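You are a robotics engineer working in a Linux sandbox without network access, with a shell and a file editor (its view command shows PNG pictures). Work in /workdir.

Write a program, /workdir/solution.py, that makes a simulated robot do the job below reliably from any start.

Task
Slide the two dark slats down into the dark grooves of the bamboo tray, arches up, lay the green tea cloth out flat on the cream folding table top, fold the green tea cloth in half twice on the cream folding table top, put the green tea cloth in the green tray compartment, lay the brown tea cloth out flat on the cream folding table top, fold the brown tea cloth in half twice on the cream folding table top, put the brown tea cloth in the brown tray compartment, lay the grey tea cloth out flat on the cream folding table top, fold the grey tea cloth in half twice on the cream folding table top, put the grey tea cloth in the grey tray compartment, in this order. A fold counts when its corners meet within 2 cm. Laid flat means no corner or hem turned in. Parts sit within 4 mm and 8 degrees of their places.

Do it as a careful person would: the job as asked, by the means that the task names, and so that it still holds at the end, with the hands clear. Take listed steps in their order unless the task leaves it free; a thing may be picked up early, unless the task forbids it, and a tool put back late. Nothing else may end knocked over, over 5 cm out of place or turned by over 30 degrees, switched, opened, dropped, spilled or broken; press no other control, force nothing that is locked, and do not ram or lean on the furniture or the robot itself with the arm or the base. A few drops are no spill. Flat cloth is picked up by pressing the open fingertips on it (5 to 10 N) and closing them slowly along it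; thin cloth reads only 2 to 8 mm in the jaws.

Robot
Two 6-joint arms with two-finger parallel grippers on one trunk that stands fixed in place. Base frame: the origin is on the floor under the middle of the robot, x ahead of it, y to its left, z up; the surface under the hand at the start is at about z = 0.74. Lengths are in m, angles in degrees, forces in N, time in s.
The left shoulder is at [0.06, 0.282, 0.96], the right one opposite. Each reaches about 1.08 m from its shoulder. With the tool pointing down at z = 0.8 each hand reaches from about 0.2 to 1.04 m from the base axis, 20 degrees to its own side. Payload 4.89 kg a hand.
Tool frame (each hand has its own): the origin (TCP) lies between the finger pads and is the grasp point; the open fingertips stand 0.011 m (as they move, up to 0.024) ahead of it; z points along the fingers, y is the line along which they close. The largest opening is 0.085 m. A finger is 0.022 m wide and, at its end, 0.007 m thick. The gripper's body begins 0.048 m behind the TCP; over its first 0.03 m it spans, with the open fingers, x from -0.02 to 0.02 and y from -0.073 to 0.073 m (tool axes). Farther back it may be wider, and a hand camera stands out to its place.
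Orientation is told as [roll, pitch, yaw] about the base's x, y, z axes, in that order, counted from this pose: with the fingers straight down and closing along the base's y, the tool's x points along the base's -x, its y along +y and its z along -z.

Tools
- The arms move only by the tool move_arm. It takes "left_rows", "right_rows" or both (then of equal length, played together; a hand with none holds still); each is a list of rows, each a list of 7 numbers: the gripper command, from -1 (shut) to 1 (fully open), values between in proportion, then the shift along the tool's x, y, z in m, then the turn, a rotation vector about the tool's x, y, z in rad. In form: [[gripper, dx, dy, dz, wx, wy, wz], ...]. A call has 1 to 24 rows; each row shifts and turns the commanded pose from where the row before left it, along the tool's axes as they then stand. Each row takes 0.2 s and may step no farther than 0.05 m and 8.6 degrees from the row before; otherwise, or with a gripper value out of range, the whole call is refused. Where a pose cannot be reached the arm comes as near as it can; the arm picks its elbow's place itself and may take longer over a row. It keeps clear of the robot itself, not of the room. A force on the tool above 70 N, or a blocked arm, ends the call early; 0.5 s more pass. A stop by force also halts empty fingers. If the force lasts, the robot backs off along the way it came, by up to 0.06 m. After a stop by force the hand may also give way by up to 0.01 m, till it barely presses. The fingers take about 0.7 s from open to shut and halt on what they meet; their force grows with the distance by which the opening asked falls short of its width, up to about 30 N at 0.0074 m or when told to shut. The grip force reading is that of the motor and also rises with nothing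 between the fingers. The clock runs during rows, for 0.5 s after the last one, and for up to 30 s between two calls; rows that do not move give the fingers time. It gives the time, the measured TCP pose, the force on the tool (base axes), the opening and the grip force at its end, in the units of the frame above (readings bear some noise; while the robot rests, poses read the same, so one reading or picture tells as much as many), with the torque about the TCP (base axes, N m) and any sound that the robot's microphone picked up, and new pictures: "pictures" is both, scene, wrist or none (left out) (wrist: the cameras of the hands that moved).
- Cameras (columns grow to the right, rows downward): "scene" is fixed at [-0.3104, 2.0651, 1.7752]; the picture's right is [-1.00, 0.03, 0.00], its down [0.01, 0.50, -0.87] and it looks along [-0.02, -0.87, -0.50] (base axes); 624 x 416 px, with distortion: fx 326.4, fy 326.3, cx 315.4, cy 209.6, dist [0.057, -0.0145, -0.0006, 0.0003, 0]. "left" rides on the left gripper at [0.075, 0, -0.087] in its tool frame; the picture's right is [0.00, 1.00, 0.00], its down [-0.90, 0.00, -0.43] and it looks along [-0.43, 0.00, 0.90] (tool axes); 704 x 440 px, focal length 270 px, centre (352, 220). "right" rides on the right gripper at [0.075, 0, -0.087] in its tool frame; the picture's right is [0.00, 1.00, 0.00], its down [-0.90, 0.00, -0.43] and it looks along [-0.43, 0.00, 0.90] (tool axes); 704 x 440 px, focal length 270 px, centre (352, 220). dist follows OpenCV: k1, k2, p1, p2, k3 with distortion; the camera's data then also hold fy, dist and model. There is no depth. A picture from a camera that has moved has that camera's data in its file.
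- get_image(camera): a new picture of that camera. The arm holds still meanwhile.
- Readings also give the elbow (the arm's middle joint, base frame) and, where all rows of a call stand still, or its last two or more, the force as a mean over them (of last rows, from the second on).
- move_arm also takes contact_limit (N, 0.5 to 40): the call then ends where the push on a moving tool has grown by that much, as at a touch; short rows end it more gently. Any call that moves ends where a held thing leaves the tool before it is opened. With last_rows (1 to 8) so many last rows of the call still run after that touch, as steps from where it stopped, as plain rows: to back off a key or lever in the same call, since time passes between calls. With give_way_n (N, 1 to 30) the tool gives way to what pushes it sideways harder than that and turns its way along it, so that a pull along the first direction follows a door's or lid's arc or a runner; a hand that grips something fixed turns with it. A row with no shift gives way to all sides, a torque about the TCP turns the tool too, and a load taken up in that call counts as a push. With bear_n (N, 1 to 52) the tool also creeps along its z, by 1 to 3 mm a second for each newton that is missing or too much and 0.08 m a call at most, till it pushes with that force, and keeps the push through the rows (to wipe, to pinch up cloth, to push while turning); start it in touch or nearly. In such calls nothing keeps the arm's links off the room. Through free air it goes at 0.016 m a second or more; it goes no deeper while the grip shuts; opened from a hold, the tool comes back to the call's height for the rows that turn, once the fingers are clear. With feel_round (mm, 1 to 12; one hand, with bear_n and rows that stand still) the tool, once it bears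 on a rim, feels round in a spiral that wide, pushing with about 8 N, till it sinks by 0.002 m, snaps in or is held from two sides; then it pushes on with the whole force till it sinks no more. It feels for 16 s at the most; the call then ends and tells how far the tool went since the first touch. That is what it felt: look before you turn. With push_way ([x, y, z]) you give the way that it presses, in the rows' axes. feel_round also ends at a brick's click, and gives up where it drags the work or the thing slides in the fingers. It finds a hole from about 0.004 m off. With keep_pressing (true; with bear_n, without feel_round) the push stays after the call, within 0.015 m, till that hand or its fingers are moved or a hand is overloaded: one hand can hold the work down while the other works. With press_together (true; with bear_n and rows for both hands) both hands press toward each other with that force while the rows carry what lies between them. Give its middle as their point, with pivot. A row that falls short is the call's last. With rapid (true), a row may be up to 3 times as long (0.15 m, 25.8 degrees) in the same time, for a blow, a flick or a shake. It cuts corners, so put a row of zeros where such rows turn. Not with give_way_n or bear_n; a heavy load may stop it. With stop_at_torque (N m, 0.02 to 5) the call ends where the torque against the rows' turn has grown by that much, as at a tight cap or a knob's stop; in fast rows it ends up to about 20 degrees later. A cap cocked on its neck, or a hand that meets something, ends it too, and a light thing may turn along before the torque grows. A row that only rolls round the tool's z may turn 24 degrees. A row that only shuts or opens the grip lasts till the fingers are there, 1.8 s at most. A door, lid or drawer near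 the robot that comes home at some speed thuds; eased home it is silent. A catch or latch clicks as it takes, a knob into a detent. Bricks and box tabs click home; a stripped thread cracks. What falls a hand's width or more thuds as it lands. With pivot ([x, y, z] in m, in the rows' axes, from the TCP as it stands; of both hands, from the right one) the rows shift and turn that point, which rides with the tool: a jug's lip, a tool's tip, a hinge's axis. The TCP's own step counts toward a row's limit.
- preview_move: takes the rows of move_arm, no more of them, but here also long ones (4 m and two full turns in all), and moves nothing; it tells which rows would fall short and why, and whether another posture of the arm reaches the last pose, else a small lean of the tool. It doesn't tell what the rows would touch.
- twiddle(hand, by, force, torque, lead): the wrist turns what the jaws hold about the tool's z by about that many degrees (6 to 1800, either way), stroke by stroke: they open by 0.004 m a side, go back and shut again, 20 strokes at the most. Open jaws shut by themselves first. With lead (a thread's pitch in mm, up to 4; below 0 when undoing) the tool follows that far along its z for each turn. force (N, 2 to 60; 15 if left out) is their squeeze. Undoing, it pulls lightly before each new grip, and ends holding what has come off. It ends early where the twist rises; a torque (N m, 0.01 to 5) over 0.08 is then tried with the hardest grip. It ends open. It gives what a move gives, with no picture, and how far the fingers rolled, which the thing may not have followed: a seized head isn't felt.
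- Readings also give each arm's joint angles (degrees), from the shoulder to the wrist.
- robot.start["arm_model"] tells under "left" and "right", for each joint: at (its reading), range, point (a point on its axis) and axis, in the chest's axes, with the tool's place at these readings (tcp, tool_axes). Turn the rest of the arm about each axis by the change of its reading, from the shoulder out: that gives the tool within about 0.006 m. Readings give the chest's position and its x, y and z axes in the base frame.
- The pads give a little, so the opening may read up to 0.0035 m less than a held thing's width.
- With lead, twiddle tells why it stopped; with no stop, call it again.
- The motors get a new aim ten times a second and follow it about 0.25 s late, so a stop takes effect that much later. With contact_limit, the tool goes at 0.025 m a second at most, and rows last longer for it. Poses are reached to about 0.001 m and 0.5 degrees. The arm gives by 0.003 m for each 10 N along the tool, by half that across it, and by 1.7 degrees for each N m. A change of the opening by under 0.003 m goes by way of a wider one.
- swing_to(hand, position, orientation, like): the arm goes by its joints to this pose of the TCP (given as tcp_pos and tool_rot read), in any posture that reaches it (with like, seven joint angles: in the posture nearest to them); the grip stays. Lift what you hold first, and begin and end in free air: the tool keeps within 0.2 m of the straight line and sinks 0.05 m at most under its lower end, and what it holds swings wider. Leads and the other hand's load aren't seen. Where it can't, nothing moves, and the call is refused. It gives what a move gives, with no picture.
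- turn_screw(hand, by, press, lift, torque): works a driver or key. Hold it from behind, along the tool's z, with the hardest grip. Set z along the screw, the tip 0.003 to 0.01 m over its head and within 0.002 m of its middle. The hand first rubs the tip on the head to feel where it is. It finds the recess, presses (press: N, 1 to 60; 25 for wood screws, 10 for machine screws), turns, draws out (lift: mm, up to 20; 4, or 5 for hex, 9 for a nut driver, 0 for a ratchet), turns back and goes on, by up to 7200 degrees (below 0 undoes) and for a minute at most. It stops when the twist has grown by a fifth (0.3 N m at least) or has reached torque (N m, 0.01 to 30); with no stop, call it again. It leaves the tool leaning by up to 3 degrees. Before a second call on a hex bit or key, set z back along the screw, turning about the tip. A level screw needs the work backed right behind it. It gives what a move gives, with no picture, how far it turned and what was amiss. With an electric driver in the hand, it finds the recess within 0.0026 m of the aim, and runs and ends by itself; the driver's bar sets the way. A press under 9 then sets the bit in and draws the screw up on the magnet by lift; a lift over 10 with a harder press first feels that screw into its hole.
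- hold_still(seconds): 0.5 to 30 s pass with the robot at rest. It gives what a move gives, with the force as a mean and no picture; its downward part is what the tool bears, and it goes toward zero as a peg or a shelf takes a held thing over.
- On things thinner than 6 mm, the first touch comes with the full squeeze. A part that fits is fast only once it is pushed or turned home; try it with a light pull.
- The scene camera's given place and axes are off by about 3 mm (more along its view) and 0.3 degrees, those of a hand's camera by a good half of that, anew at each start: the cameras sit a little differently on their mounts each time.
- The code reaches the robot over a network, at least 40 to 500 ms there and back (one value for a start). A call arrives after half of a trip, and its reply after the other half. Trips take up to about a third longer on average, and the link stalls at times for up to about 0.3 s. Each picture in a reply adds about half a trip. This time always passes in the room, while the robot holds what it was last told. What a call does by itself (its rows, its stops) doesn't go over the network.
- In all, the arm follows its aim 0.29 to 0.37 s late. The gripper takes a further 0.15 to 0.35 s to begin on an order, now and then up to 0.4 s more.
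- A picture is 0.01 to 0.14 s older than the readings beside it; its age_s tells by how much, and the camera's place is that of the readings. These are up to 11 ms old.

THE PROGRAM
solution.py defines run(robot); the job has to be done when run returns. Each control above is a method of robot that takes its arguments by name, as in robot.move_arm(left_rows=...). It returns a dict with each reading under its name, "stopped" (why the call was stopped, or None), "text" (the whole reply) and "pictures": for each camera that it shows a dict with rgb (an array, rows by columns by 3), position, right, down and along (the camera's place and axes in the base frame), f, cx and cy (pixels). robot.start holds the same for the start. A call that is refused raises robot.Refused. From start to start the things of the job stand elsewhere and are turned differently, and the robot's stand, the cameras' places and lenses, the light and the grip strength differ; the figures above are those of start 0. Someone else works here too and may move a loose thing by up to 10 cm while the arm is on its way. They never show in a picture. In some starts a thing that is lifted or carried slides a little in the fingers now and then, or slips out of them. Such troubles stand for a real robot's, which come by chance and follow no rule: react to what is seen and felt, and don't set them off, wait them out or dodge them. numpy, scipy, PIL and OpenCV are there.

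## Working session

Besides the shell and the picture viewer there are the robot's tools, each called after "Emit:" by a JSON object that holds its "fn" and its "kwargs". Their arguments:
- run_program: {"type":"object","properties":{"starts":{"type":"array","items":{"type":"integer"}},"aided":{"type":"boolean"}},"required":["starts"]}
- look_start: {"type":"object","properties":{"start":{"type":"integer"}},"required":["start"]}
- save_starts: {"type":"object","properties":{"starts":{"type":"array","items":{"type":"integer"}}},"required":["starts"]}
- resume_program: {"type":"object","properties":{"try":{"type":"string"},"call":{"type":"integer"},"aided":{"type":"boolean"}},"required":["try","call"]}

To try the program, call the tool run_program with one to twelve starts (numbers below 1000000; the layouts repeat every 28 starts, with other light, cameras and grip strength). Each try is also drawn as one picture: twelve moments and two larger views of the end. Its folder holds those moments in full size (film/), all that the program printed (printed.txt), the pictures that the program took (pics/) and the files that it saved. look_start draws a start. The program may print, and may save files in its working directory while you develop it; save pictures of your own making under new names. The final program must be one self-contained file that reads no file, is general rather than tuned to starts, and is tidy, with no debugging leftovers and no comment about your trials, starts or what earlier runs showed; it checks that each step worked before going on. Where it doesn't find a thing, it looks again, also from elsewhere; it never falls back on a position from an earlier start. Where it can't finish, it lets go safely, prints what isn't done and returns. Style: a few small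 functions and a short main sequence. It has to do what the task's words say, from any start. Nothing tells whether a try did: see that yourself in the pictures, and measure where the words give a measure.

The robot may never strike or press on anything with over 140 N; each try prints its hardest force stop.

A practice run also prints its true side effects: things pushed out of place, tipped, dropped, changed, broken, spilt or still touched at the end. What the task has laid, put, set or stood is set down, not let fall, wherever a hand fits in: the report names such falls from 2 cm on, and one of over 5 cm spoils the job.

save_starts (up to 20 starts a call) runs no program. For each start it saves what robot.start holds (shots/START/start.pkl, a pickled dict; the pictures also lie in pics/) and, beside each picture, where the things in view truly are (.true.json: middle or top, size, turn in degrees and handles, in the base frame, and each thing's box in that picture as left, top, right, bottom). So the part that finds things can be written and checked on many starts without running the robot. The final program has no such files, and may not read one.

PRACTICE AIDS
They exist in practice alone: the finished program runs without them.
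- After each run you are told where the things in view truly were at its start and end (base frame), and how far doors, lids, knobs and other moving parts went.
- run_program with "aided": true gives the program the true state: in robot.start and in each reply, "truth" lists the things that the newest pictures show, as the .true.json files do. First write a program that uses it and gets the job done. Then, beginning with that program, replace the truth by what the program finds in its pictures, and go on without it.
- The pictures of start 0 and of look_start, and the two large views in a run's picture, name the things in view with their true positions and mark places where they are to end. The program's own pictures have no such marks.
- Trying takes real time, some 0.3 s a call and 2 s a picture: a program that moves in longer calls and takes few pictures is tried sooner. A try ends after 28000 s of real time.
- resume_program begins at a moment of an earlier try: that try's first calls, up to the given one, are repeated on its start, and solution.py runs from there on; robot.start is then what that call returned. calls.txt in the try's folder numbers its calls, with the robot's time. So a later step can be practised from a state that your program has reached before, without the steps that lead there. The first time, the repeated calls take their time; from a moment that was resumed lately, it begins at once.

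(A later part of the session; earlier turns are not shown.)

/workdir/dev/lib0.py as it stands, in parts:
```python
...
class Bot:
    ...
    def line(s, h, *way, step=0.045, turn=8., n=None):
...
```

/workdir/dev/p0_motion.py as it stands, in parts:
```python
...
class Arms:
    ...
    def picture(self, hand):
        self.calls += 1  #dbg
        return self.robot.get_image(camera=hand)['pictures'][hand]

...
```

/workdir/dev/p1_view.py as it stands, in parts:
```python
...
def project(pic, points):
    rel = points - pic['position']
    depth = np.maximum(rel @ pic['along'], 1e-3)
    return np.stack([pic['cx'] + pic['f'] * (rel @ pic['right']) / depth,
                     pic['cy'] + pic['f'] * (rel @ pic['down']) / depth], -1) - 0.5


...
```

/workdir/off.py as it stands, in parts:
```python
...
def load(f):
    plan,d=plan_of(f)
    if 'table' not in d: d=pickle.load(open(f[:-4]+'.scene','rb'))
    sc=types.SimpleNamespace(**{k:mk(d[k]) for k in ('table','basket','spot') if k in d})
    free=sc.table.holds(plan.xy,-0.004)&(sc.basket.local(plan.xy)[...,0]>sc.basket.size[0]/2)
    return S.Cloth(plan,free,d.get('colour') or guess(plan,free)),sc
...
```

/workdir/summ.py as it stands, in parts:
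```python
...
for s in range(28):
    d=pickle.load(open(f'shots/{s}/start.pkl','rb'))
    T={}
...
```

View /workdir/v/a.jpg

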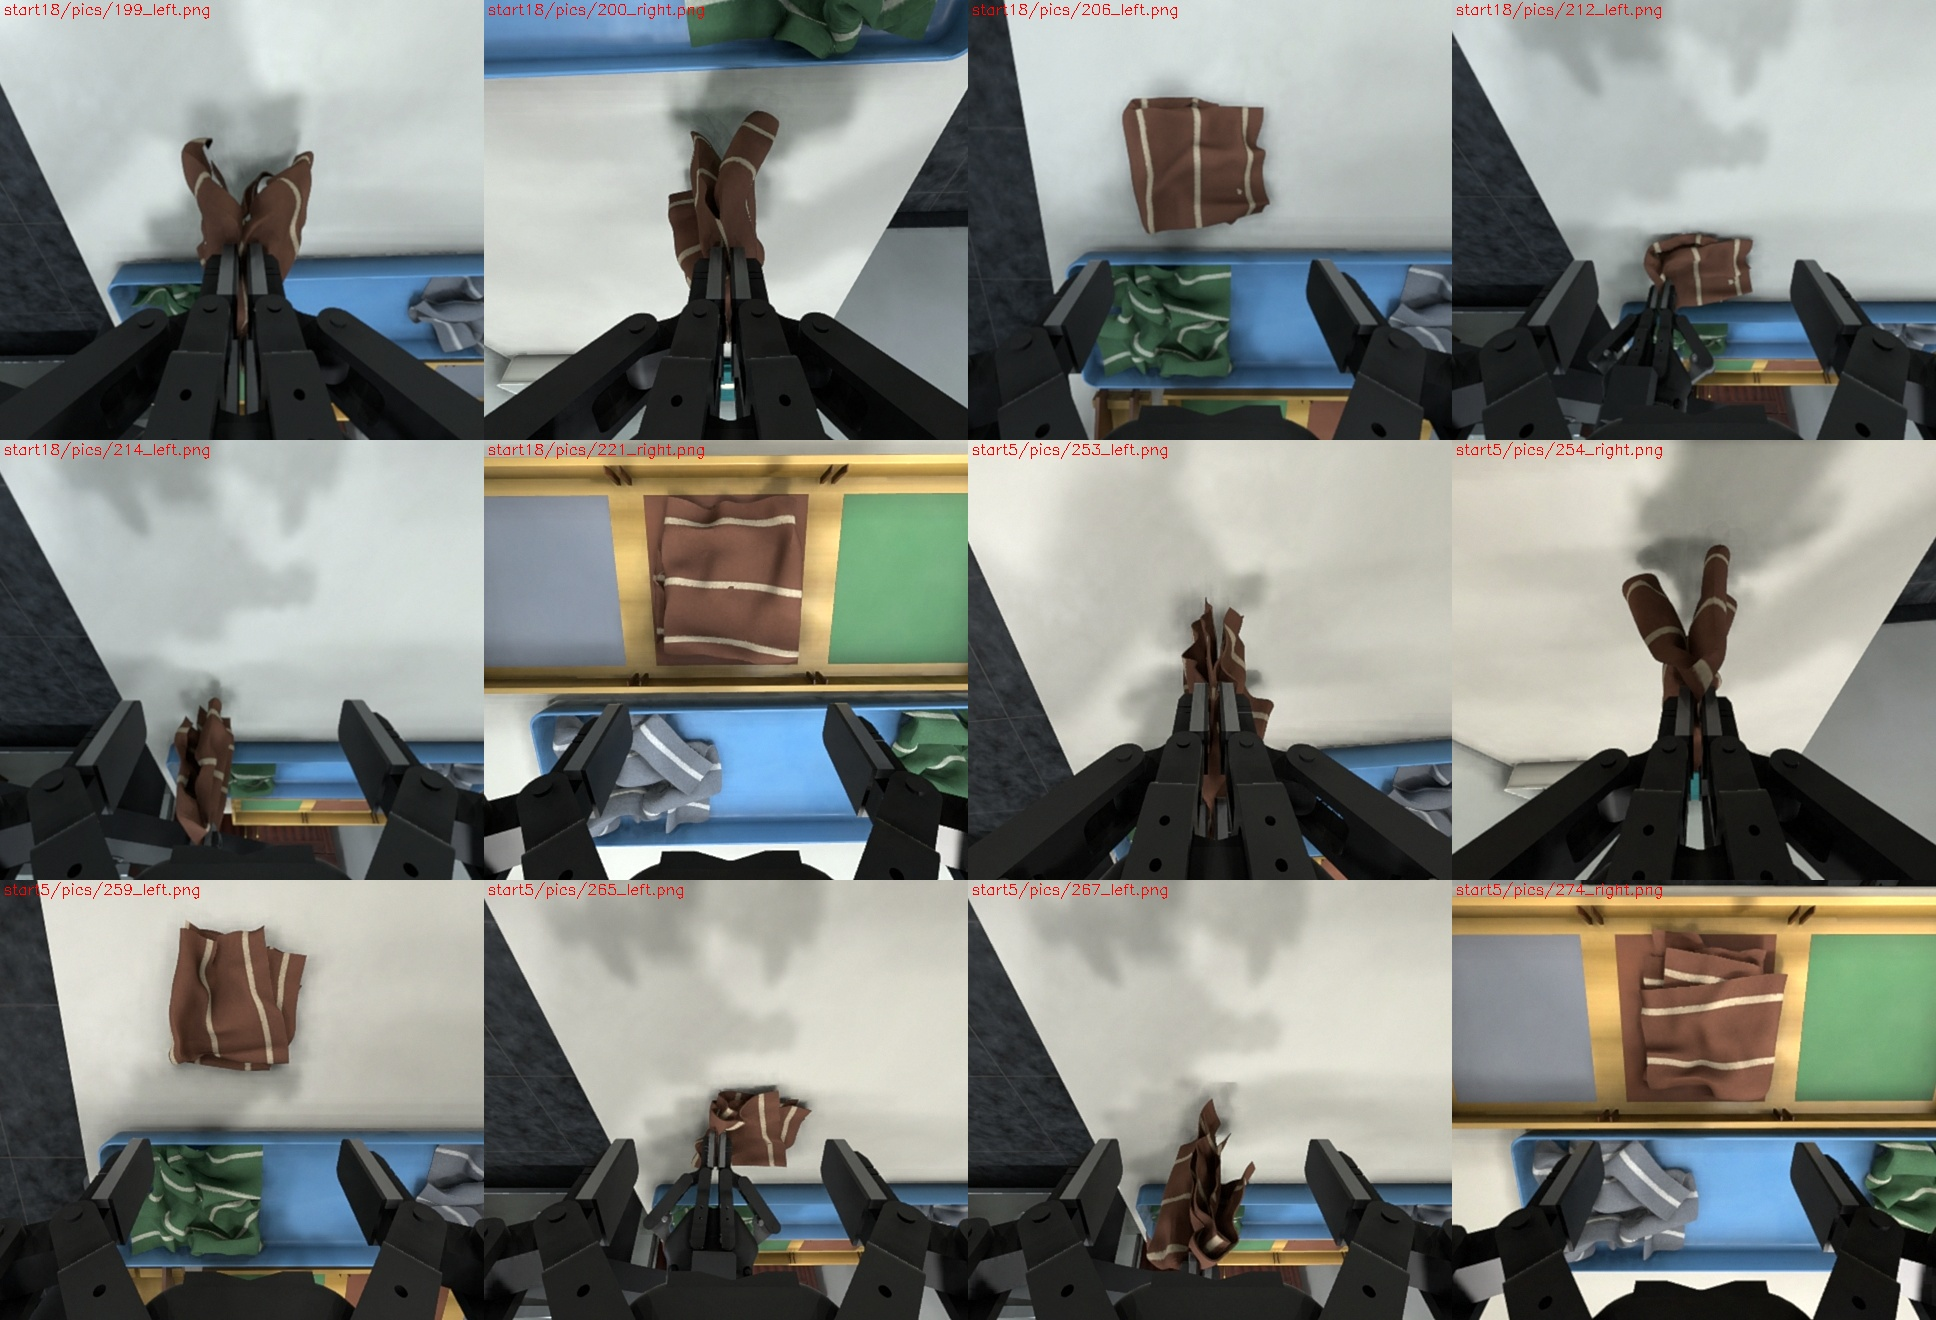

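```bash
cd /workdir; python3 - <<'E'
import pickle,numpy as np,cv2,glob
ims=[]
for s in range(28):
    st=pickle.load(open(f'shots/{s}/start.pkl','rb')); pic=st['pictures']['scene']
    U,V=np.meshgrid(np.arange(0.1,1.6,0.004),np.arange(0,-1.0,-0.004))
    P=np.stack([(U-V)/2**.5,(U+V)/2**.5,U*0+0.745],-1)-pic['position']
    c=np.stack([P@pic['right'],P@pic['down'],P@pic['along']],-1).reshape(-1,3)
    K=np.array([[pic['f'],0,pic['cx']],[0,pic.get('fy',pic['f']),pic['cy']],[0,0,1]])
    px=cv2.projectPoints(c,np.zeros(3),np.zeros(3),K,np.array(pic.get('dist',np.zeros(5)),float))[0].reshape(*U.shape,2).astype(np.float32)
    im=cv2.remap(np.asarray(pic['rgb']),px,None,cv2.INTER_CUBIC)[...,::-1].copy()
    for u in (0.4,0.6,0.8,1.0,1.2): cv2.line(im,(int((u-0.1)/0.004),0),(int((u-0.1)/0.004),250),(0,0,255) if u==1.0 else (0,255,255))
    cv2.putText(im,str(s),(3,14),0,0.5,(0,0,255),1); ims.append(im)
ims+= [ims[0]*0]*2
cv2.imwrite('v/a.jpg',np.vstack([np.hstack(ims[i:i+5]) for i in range(0,30,5)]))
E
```

```text
(no output)
```

View /workdir/v/a.jpg

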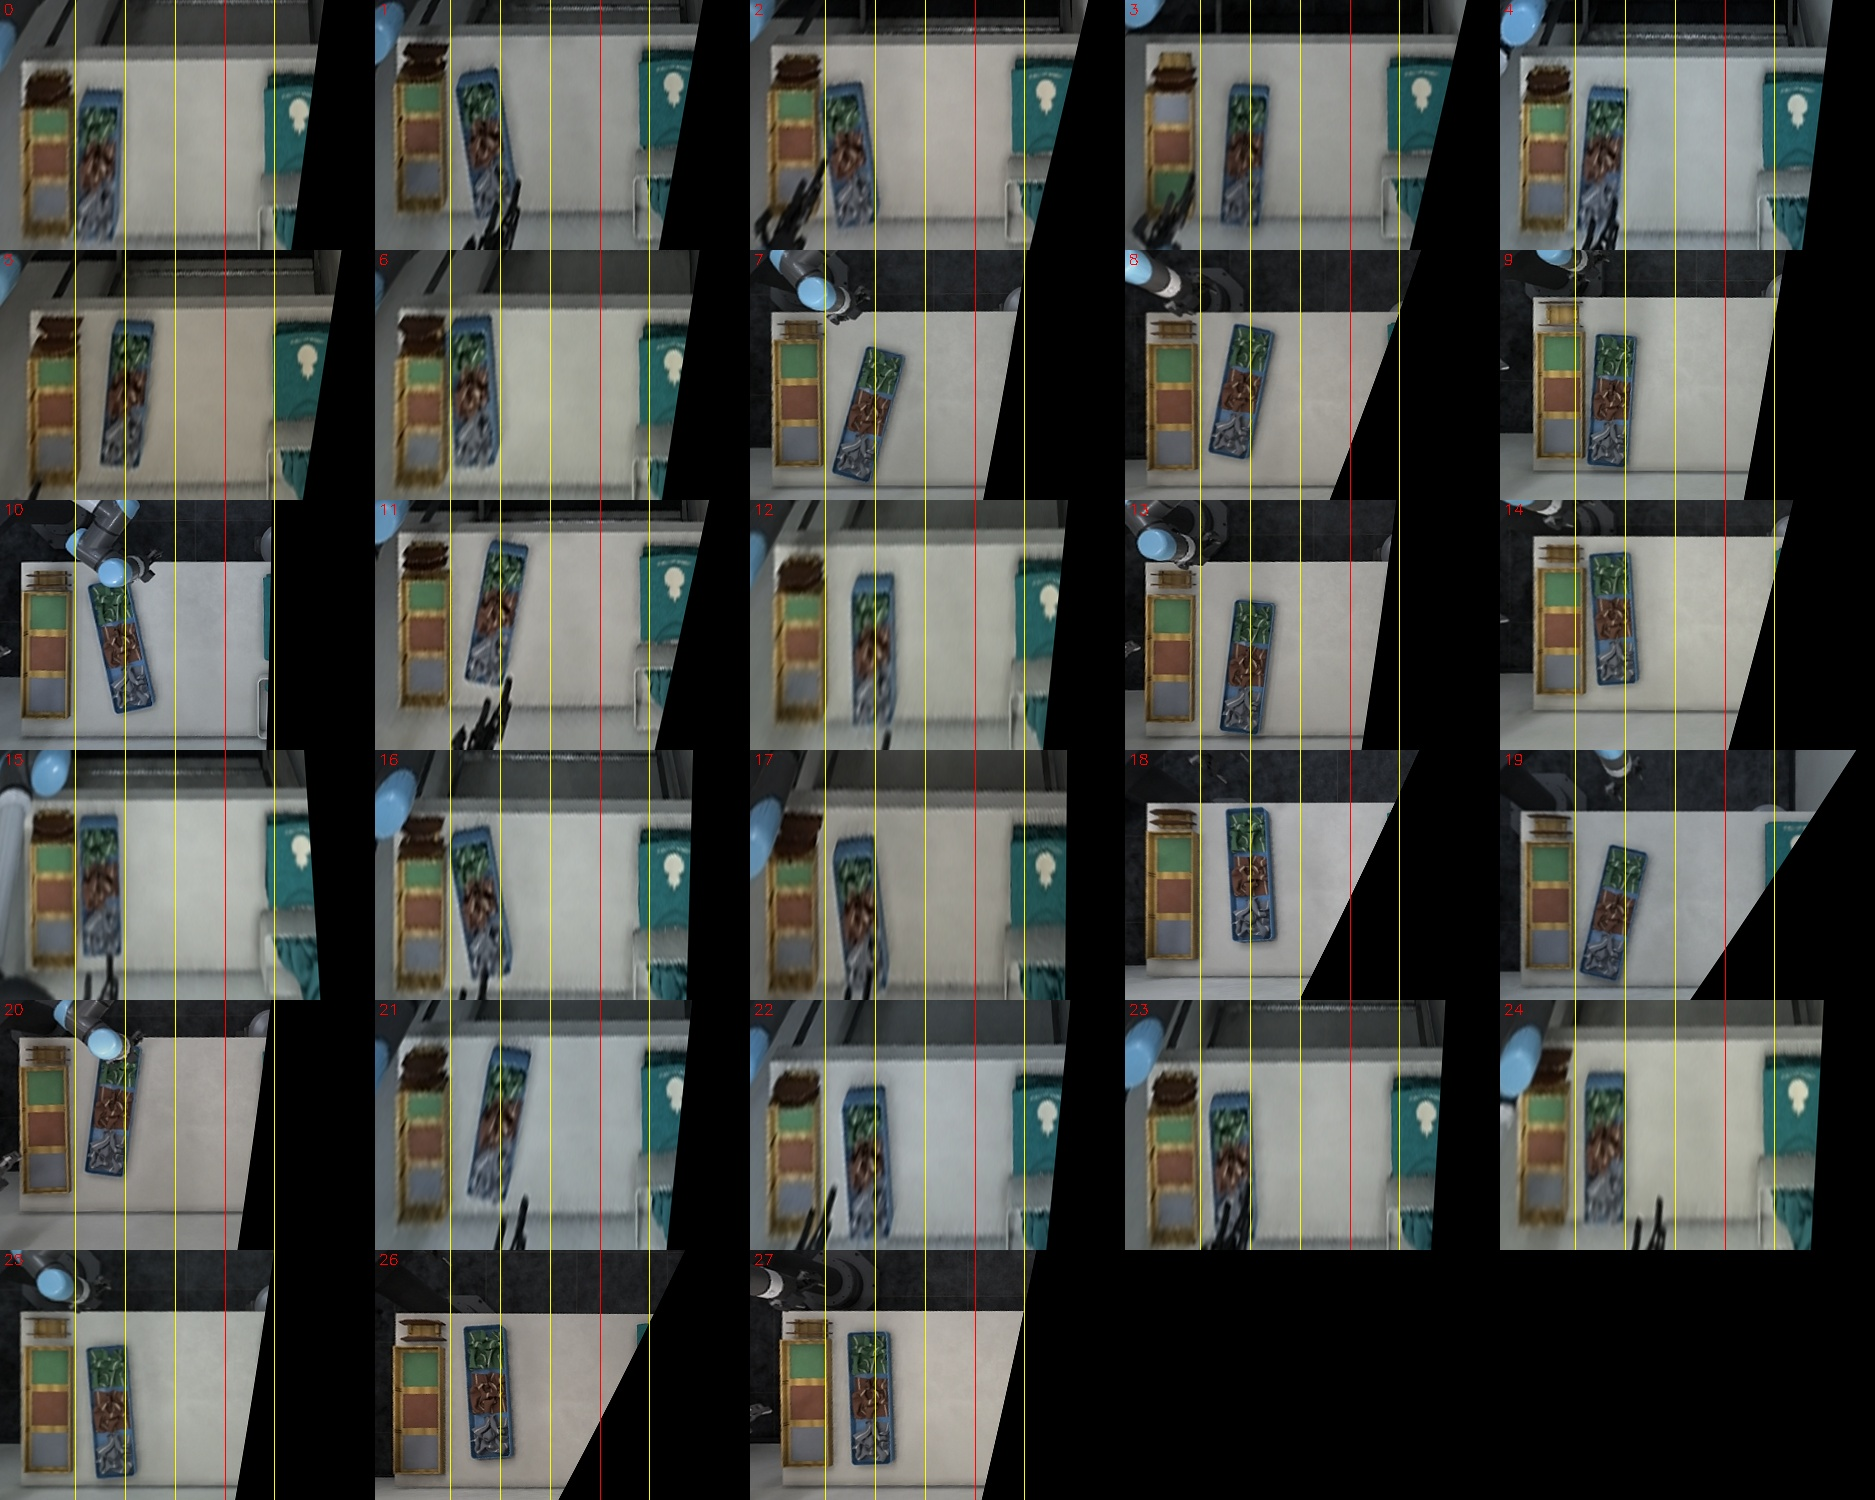

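```bash
cd /workdir; python3 zoom.py v/a.jpg 5 0.16 400 013_start3/k006 013_start3/k007 013_start3/k012 013_start5/k014 013_start8/k011 013_start8/k012 013_start8/k015 013_start10/k008 013_start11/k009 013_start11/k018 013_start13/k008 013_start18/k011 013_start18/k012 013_start18/k013 013_start21/k007 013_start21/k012 013_start21/k016 013_start26/k012 013_start0/k016 013_start7/k016
```

```text
(no output)
```

View /workdir/v/a.jpg

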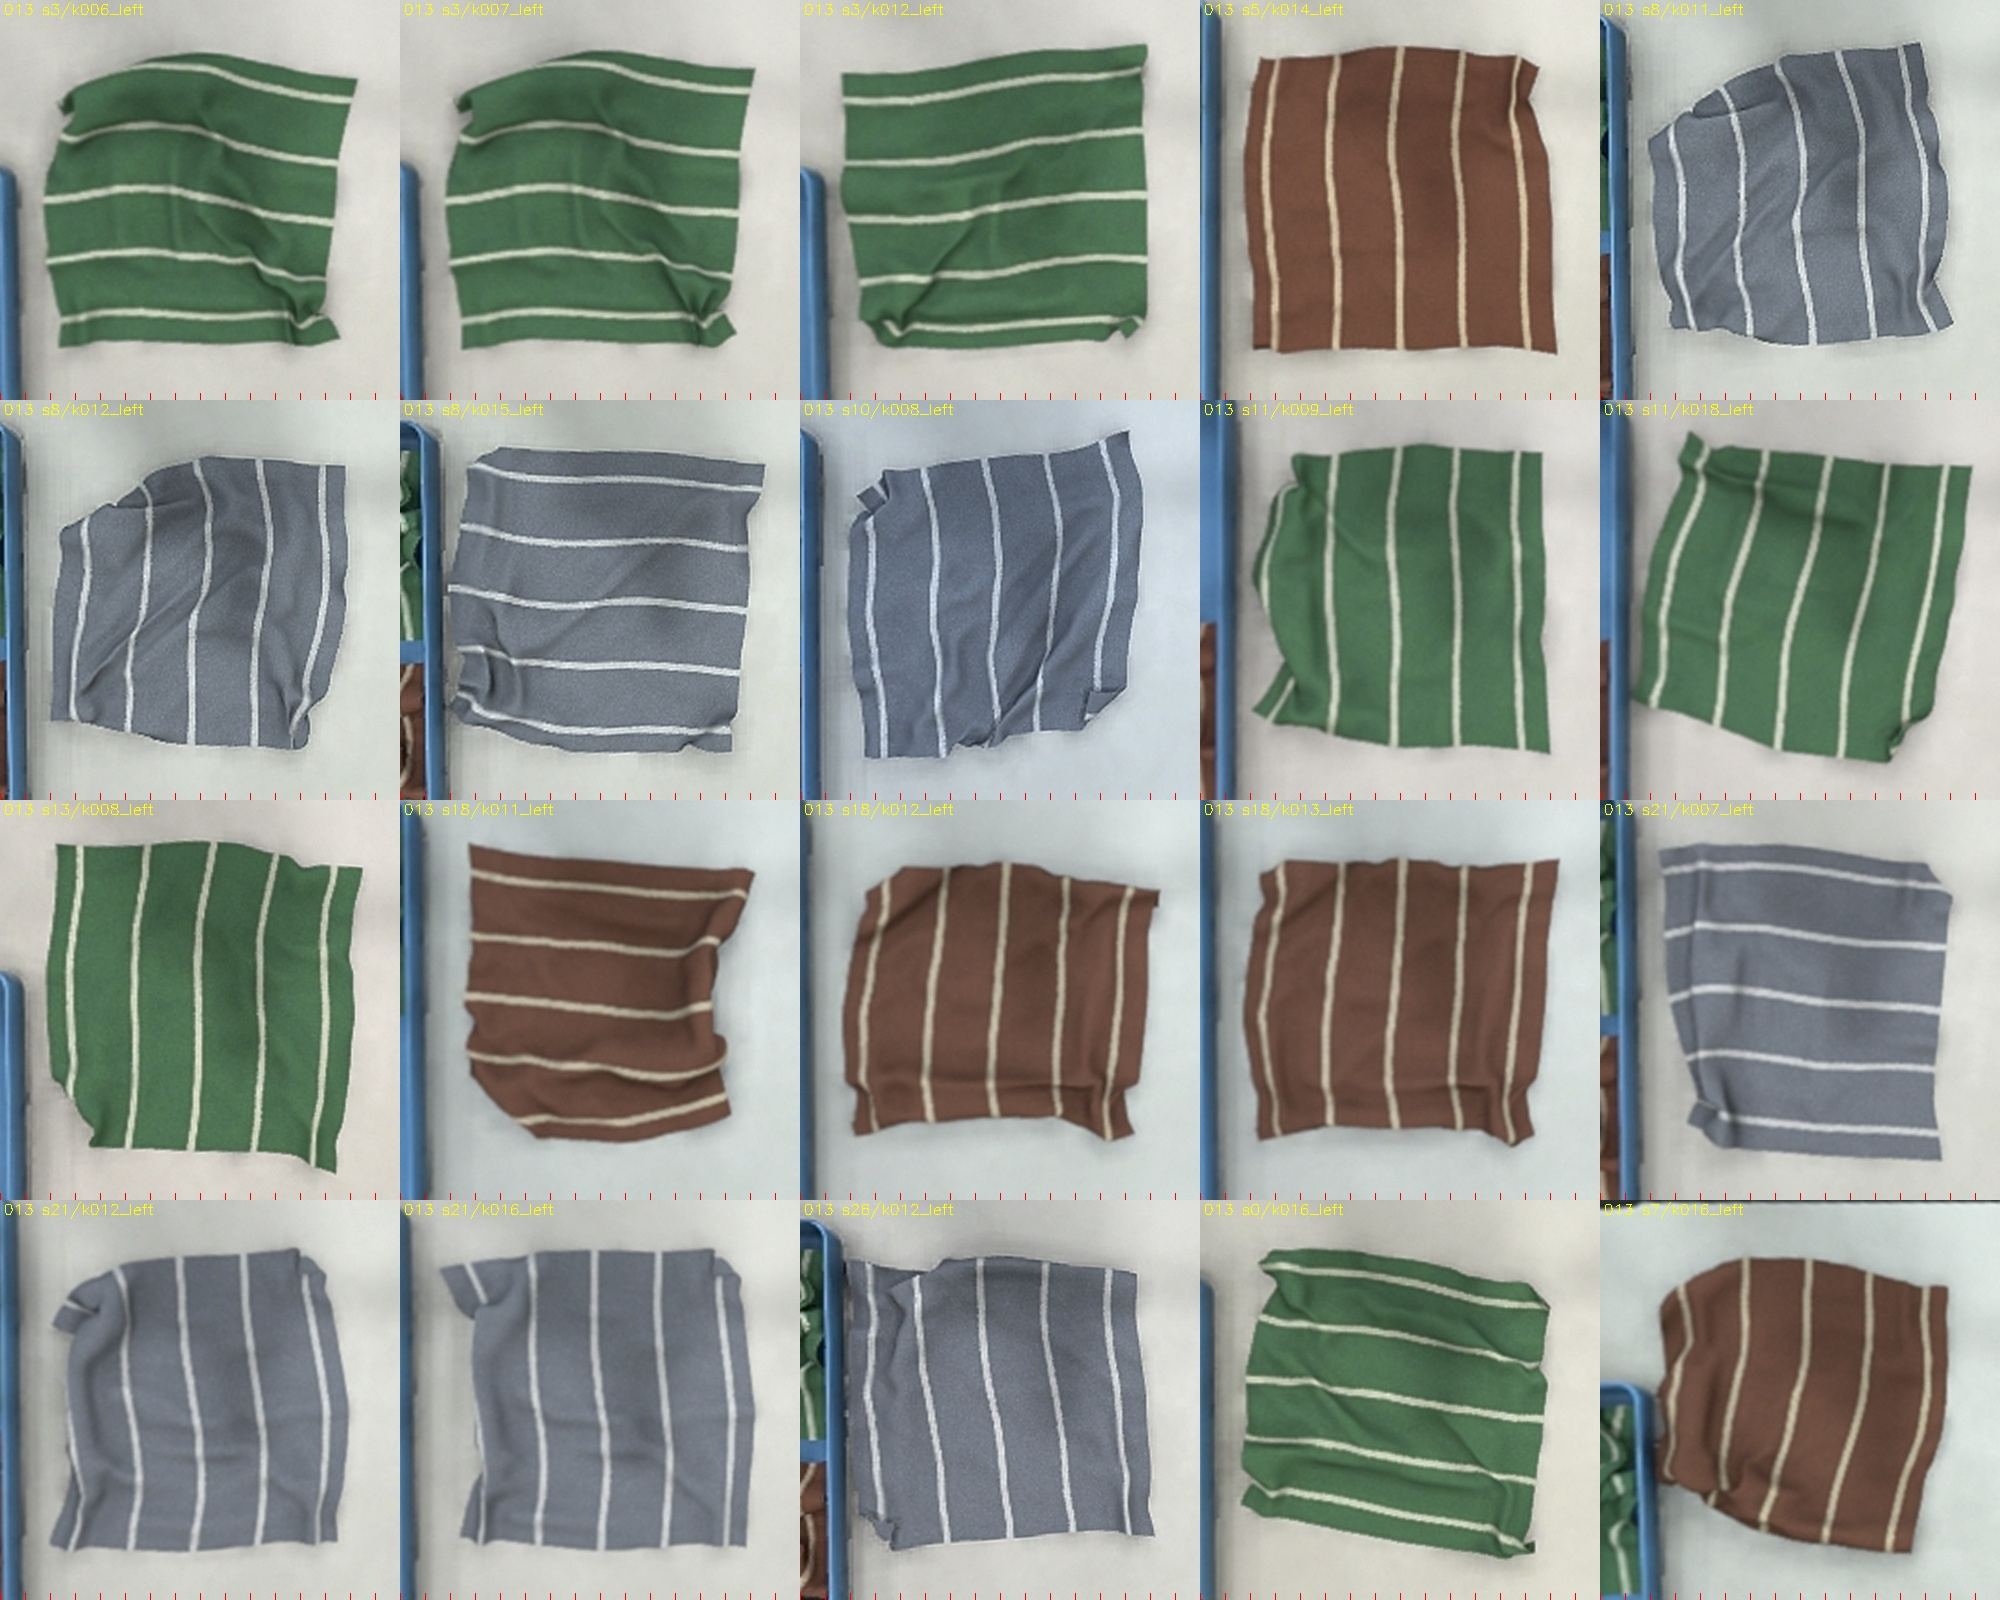

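```bash
cd /workdir; python3 - <<'E'
import pickle,glob,numpy as np,cv2
def project(pic, points):
    rel = points - pic['position']; depth = np.maximum(rel @ pic['along'], 1e-3)
    return np.stack([pic['cx'] + pic['f'] * (rel @ pic['right']) / depth, pic['cy'] + pic['f'] * (rel @ pic['down']) / depth], -1) - 0.5
ims=[]
for s in (0,3,5,7,8,10,11,13,14,18,21,26):
    f=glob.glob(f'runs/013_start{s}/k003*.pkl')[0]
    d=pickle.load(open(f,'rb')); pic=d['pic']
    ax=np.array([[-1,1],[-1,-1]])/2**.5
    g=np.stack(np.meshgrid(np.linspace(-0.27,0.27,660),np.linspace(-0.09,0.09,220)),-1)
    xy=np.array(d['args'][0])[:2]+g@ax
    im=cv2.remap(pic['rgb'],project(pic,np.dstack([xy,np.full(xy.shape[:2],0.76)])).astype(np.float32),None,cv2.INTER_CUBIC)[...,::-1].astype(float)
    im=np.clip(255*(im/np.percentile(im,97))**0.8,0,255).astype(np.uint8).copy(); cv2.putText(im,f[9:],(3,14),0,0.5,(0,0,255),1); ims.append(im)
cv2.imwrite('v/a.jpg',np.vstack([np.hstack(ims[i:i+3]) for i in range(0,12,3)]))
E
ls runs; ls runs/003_start0/pics | grep png | tr '\n' ' '; ls runs/004*/pics | grep png | tr '\n' ' '
```

```text
003_start0
004_start0
004_start15
004_start6
005_start0
006_start0
006_start1
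006_start10
006_start11
006_start2
006_start3
006_start4
006_start5
006_start6
006_start7
006_start8
006_start9
007_start0
007_start1
007_start10
007_start11
007_start2
007_start3
007_start4
007_start5
007_start6
007_start7
007_start8
007_start9
008_start0
009_start0
009_start10
009_start11
009_start13
009_start14
009_start18
009_start21
009_start26
009_start3
009_start5
009_start7
009_start8
010_start0
010_start10
010_start11
010_start13
010_start14
010_start18
010_start21
010_start26
010_start3
010_start5
010_start7
010_start8
011_start5
012_start21
013_start0
013_start10
013_start11
013_start13
013_start14
013_start18
013_start21
013_start26
013_start3
013_start5
013_start7
013_start8
000_left.png 000_right.png 000_scene.png 003_right.png 006_right.png 008_right.png 011_right.png 013_right.png 015_right.png 018_right.png 024_left.png 024_scene.png 026_right.png 026_scene.png 032_left.png 032_scene.png 000_left.png 000_right.png 000_scene.png 005_left.png 006_left.png 006_right.png 009_right.png 011_right.png 013_right.png 019_left.png 000_left.png 000_right.png 000_scene.png 005_right.png 010_left.png 011_left.png 011_right.png 011_scene.png 021_left.png 022_right.png 023_scene.png 025_left.png 025_right.png 025_scene.png 027_left.png 027_right.png 000_left.png 000_right.png 000_scene.png 005_right.png 010_left.png 011_left.png 011_right.png 011_scene.png 021_left.png 023_right.png 024_scene.png 026_left.png 026_right.png 026_scene.png 028_left.png 028_right.png 
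```

View /workdir/v/a.jpg

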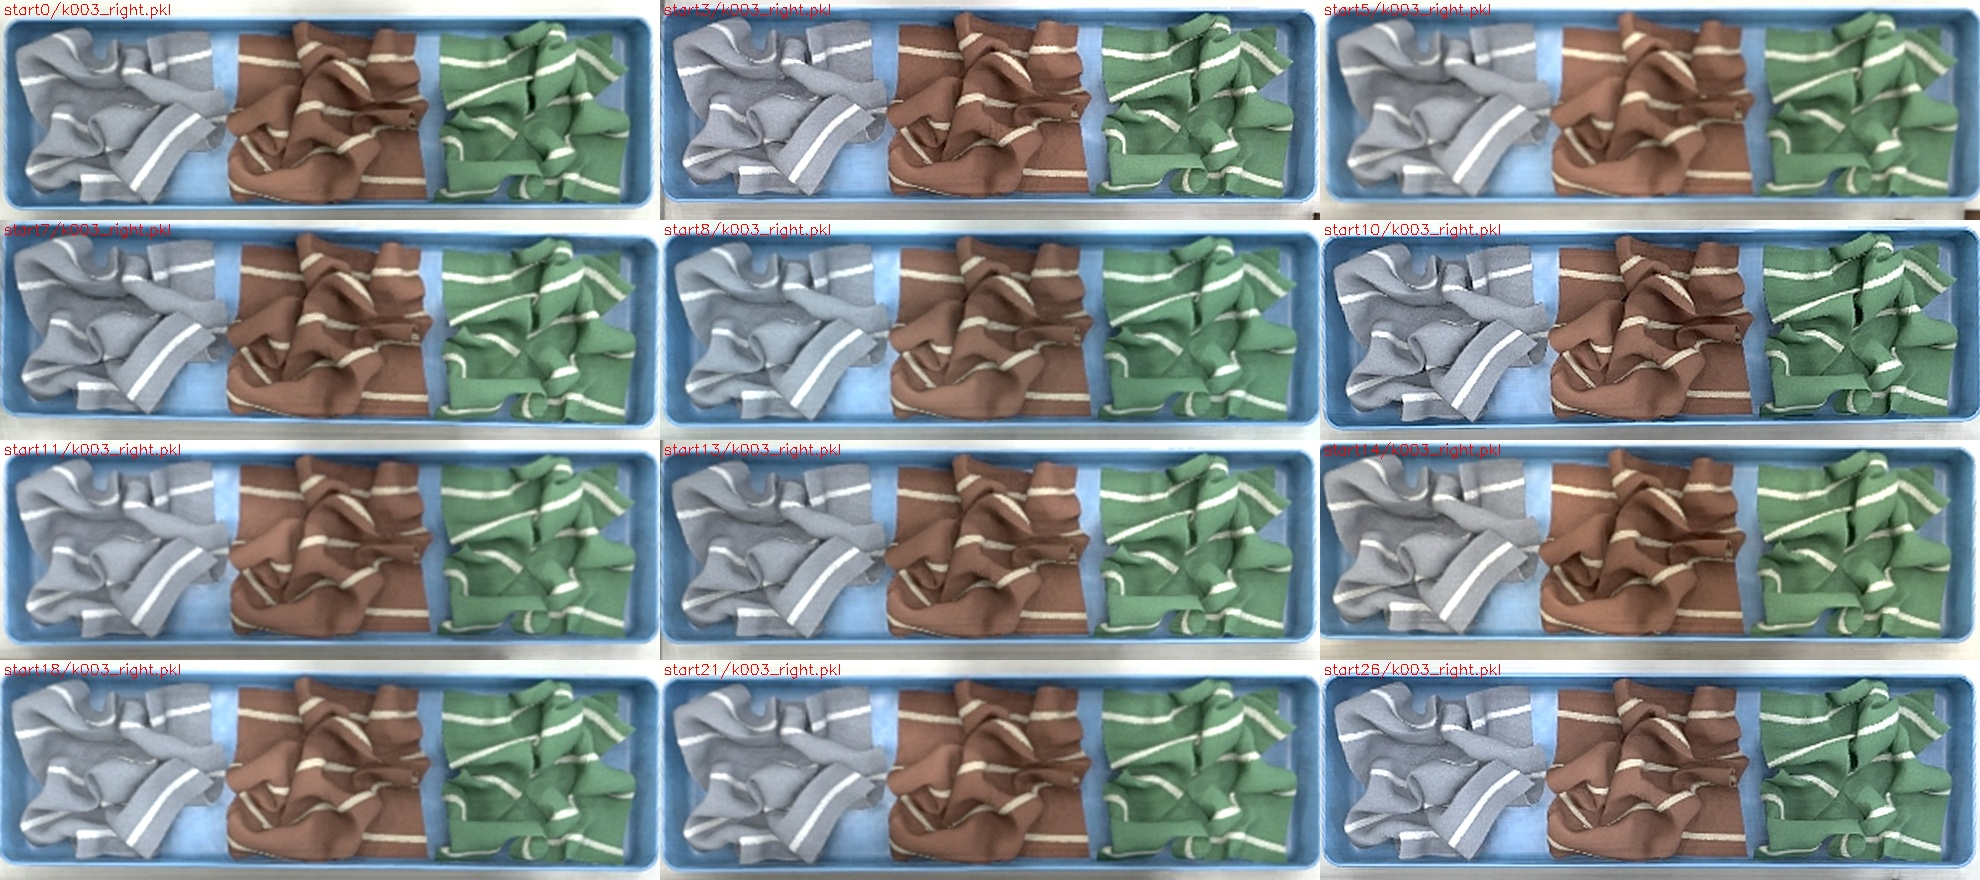

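```bash
cd /workdir; python3 - <<'E'
import glob,cv2,numpy as np
fs=['runs/004_start0/pics/005_left.png','runs/004_start0/pics/006_left.png','runs/004_start0/pics/006_right.png','runs/004_start0/pics/009_right.png','runs/004_start0/pics/011_right.png','runs/004_start0/pics/013_right.png','runs/003_start0/pics/015_right.png','runs/003_start0/pics/018_right.png','runs/003_start0/pics/024_left.png']
import os
ims=[]
for f in fs:
    if not os.path.exists(f): print('no',f); ims.append(np.zeros((440,660,3),np.uint8)); continue
    im=cv2.imread(f)[:,22:682]; im=np.clip(255*(im/np.percentile(im,97))**0.8,0,255).astype(np.uint8).copy(); cv2.putText(im,f[5:],(3,14),0,0.5,(0,0,255),1); ims.append(im)
cv2.imwrite('v/a.jpg',np.vstack([np.hstack(ims[i:i+3]) for i in range(0,9,3)]))
E
```

```text
(no output)
```

View /workdir/v/a.jpg

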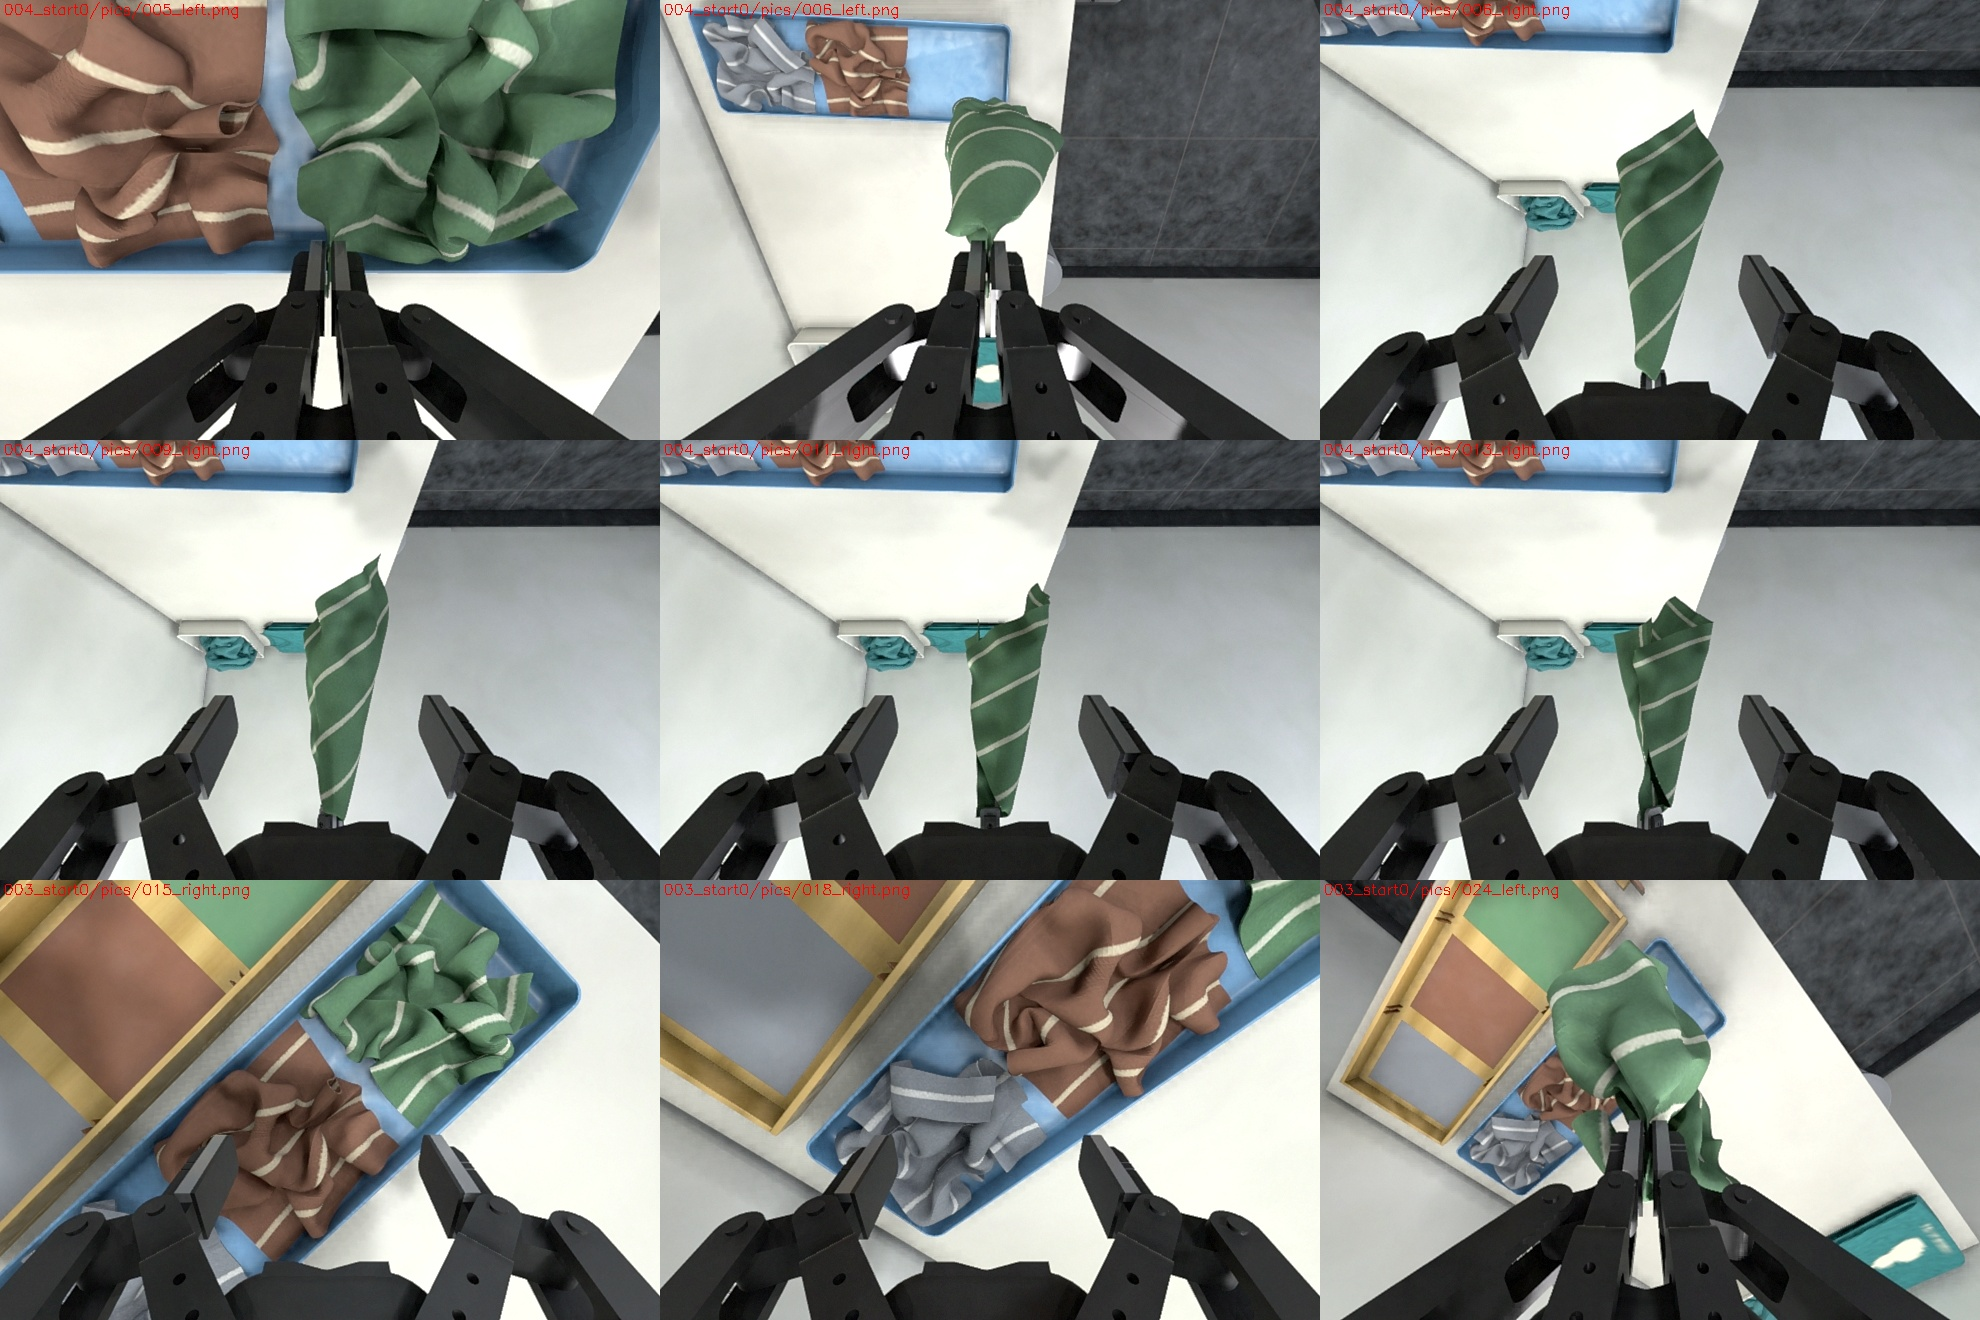

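```bash
cd /workdir; python3 - <<'E'
import json,numpy as np,cv2
def project(pic, points):
    rel = points - pic['position']; depth = np.maximum(rel @ pic['along'], 1e-3)
    return np.stack([pic['cx'] + pic['f'] * (rel @ pic['right']) / depth, pic['cy'] + pic['f'] * (rel @ pic['down']) / depth], -1) - 0.5
print(open('runs/003_start0/pics/015_right.json').read()[:600])
ims=[]
for f,c in (('015',(0.503,-0.444)),('015',(0.497,-0.612)),('018',(0.497,-0.612)),('018',(0.491,-0.785))):
    j=json.load(open(f'runs/003_start0/pics/{f}_right.json')); j=j.get('camera',j)
    pic={k:np.array(v) for k,v in j.items() if k in('position','right','down','along','f','cx','cy')}
    im0=cv2.imread(f'runs/003_start0/pics/{f}_right.png')
    n=800;U,V=np.meshgrid(c[0]+np.linspace(-.1,.1,n),c[1]+np.linspace(.1,-.1,n))
    im=cv2.remap(im0,project(pic,np.stack([(U-V)/2**.5,(U+V)/2**.5,U*0+0.748],-1)).astype(np.float32),None,cv2.INTER_CUBIC)
    im=np.clip(255*(im/np.percentile(im,97))**0.9,0,255).astype(np.uint8).copy()
    for k in range(0,n,40): cv2.line(im,(k,n-10),(k,n),(0,0,255)); cv2.line(im,(0,k),(10,k),(0,0,255))
    ims.append(im)
cv2.imwrite('v/a.jpg',np.vstack([np.hstack(ims[:2]),np.hstack(ims[2:])]))
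E
```

```text
{"position": [0.7435, -0.041, 0.98], "right": [0.0021, 1.0, 0.0041], "down": [1.0, -0.0022, 0.0045], "along": [0.0045, 0.0041, -1.0], "f": 270.5, "cx": 352.0, "cy": 220.0, "age_s": 0.042}
```

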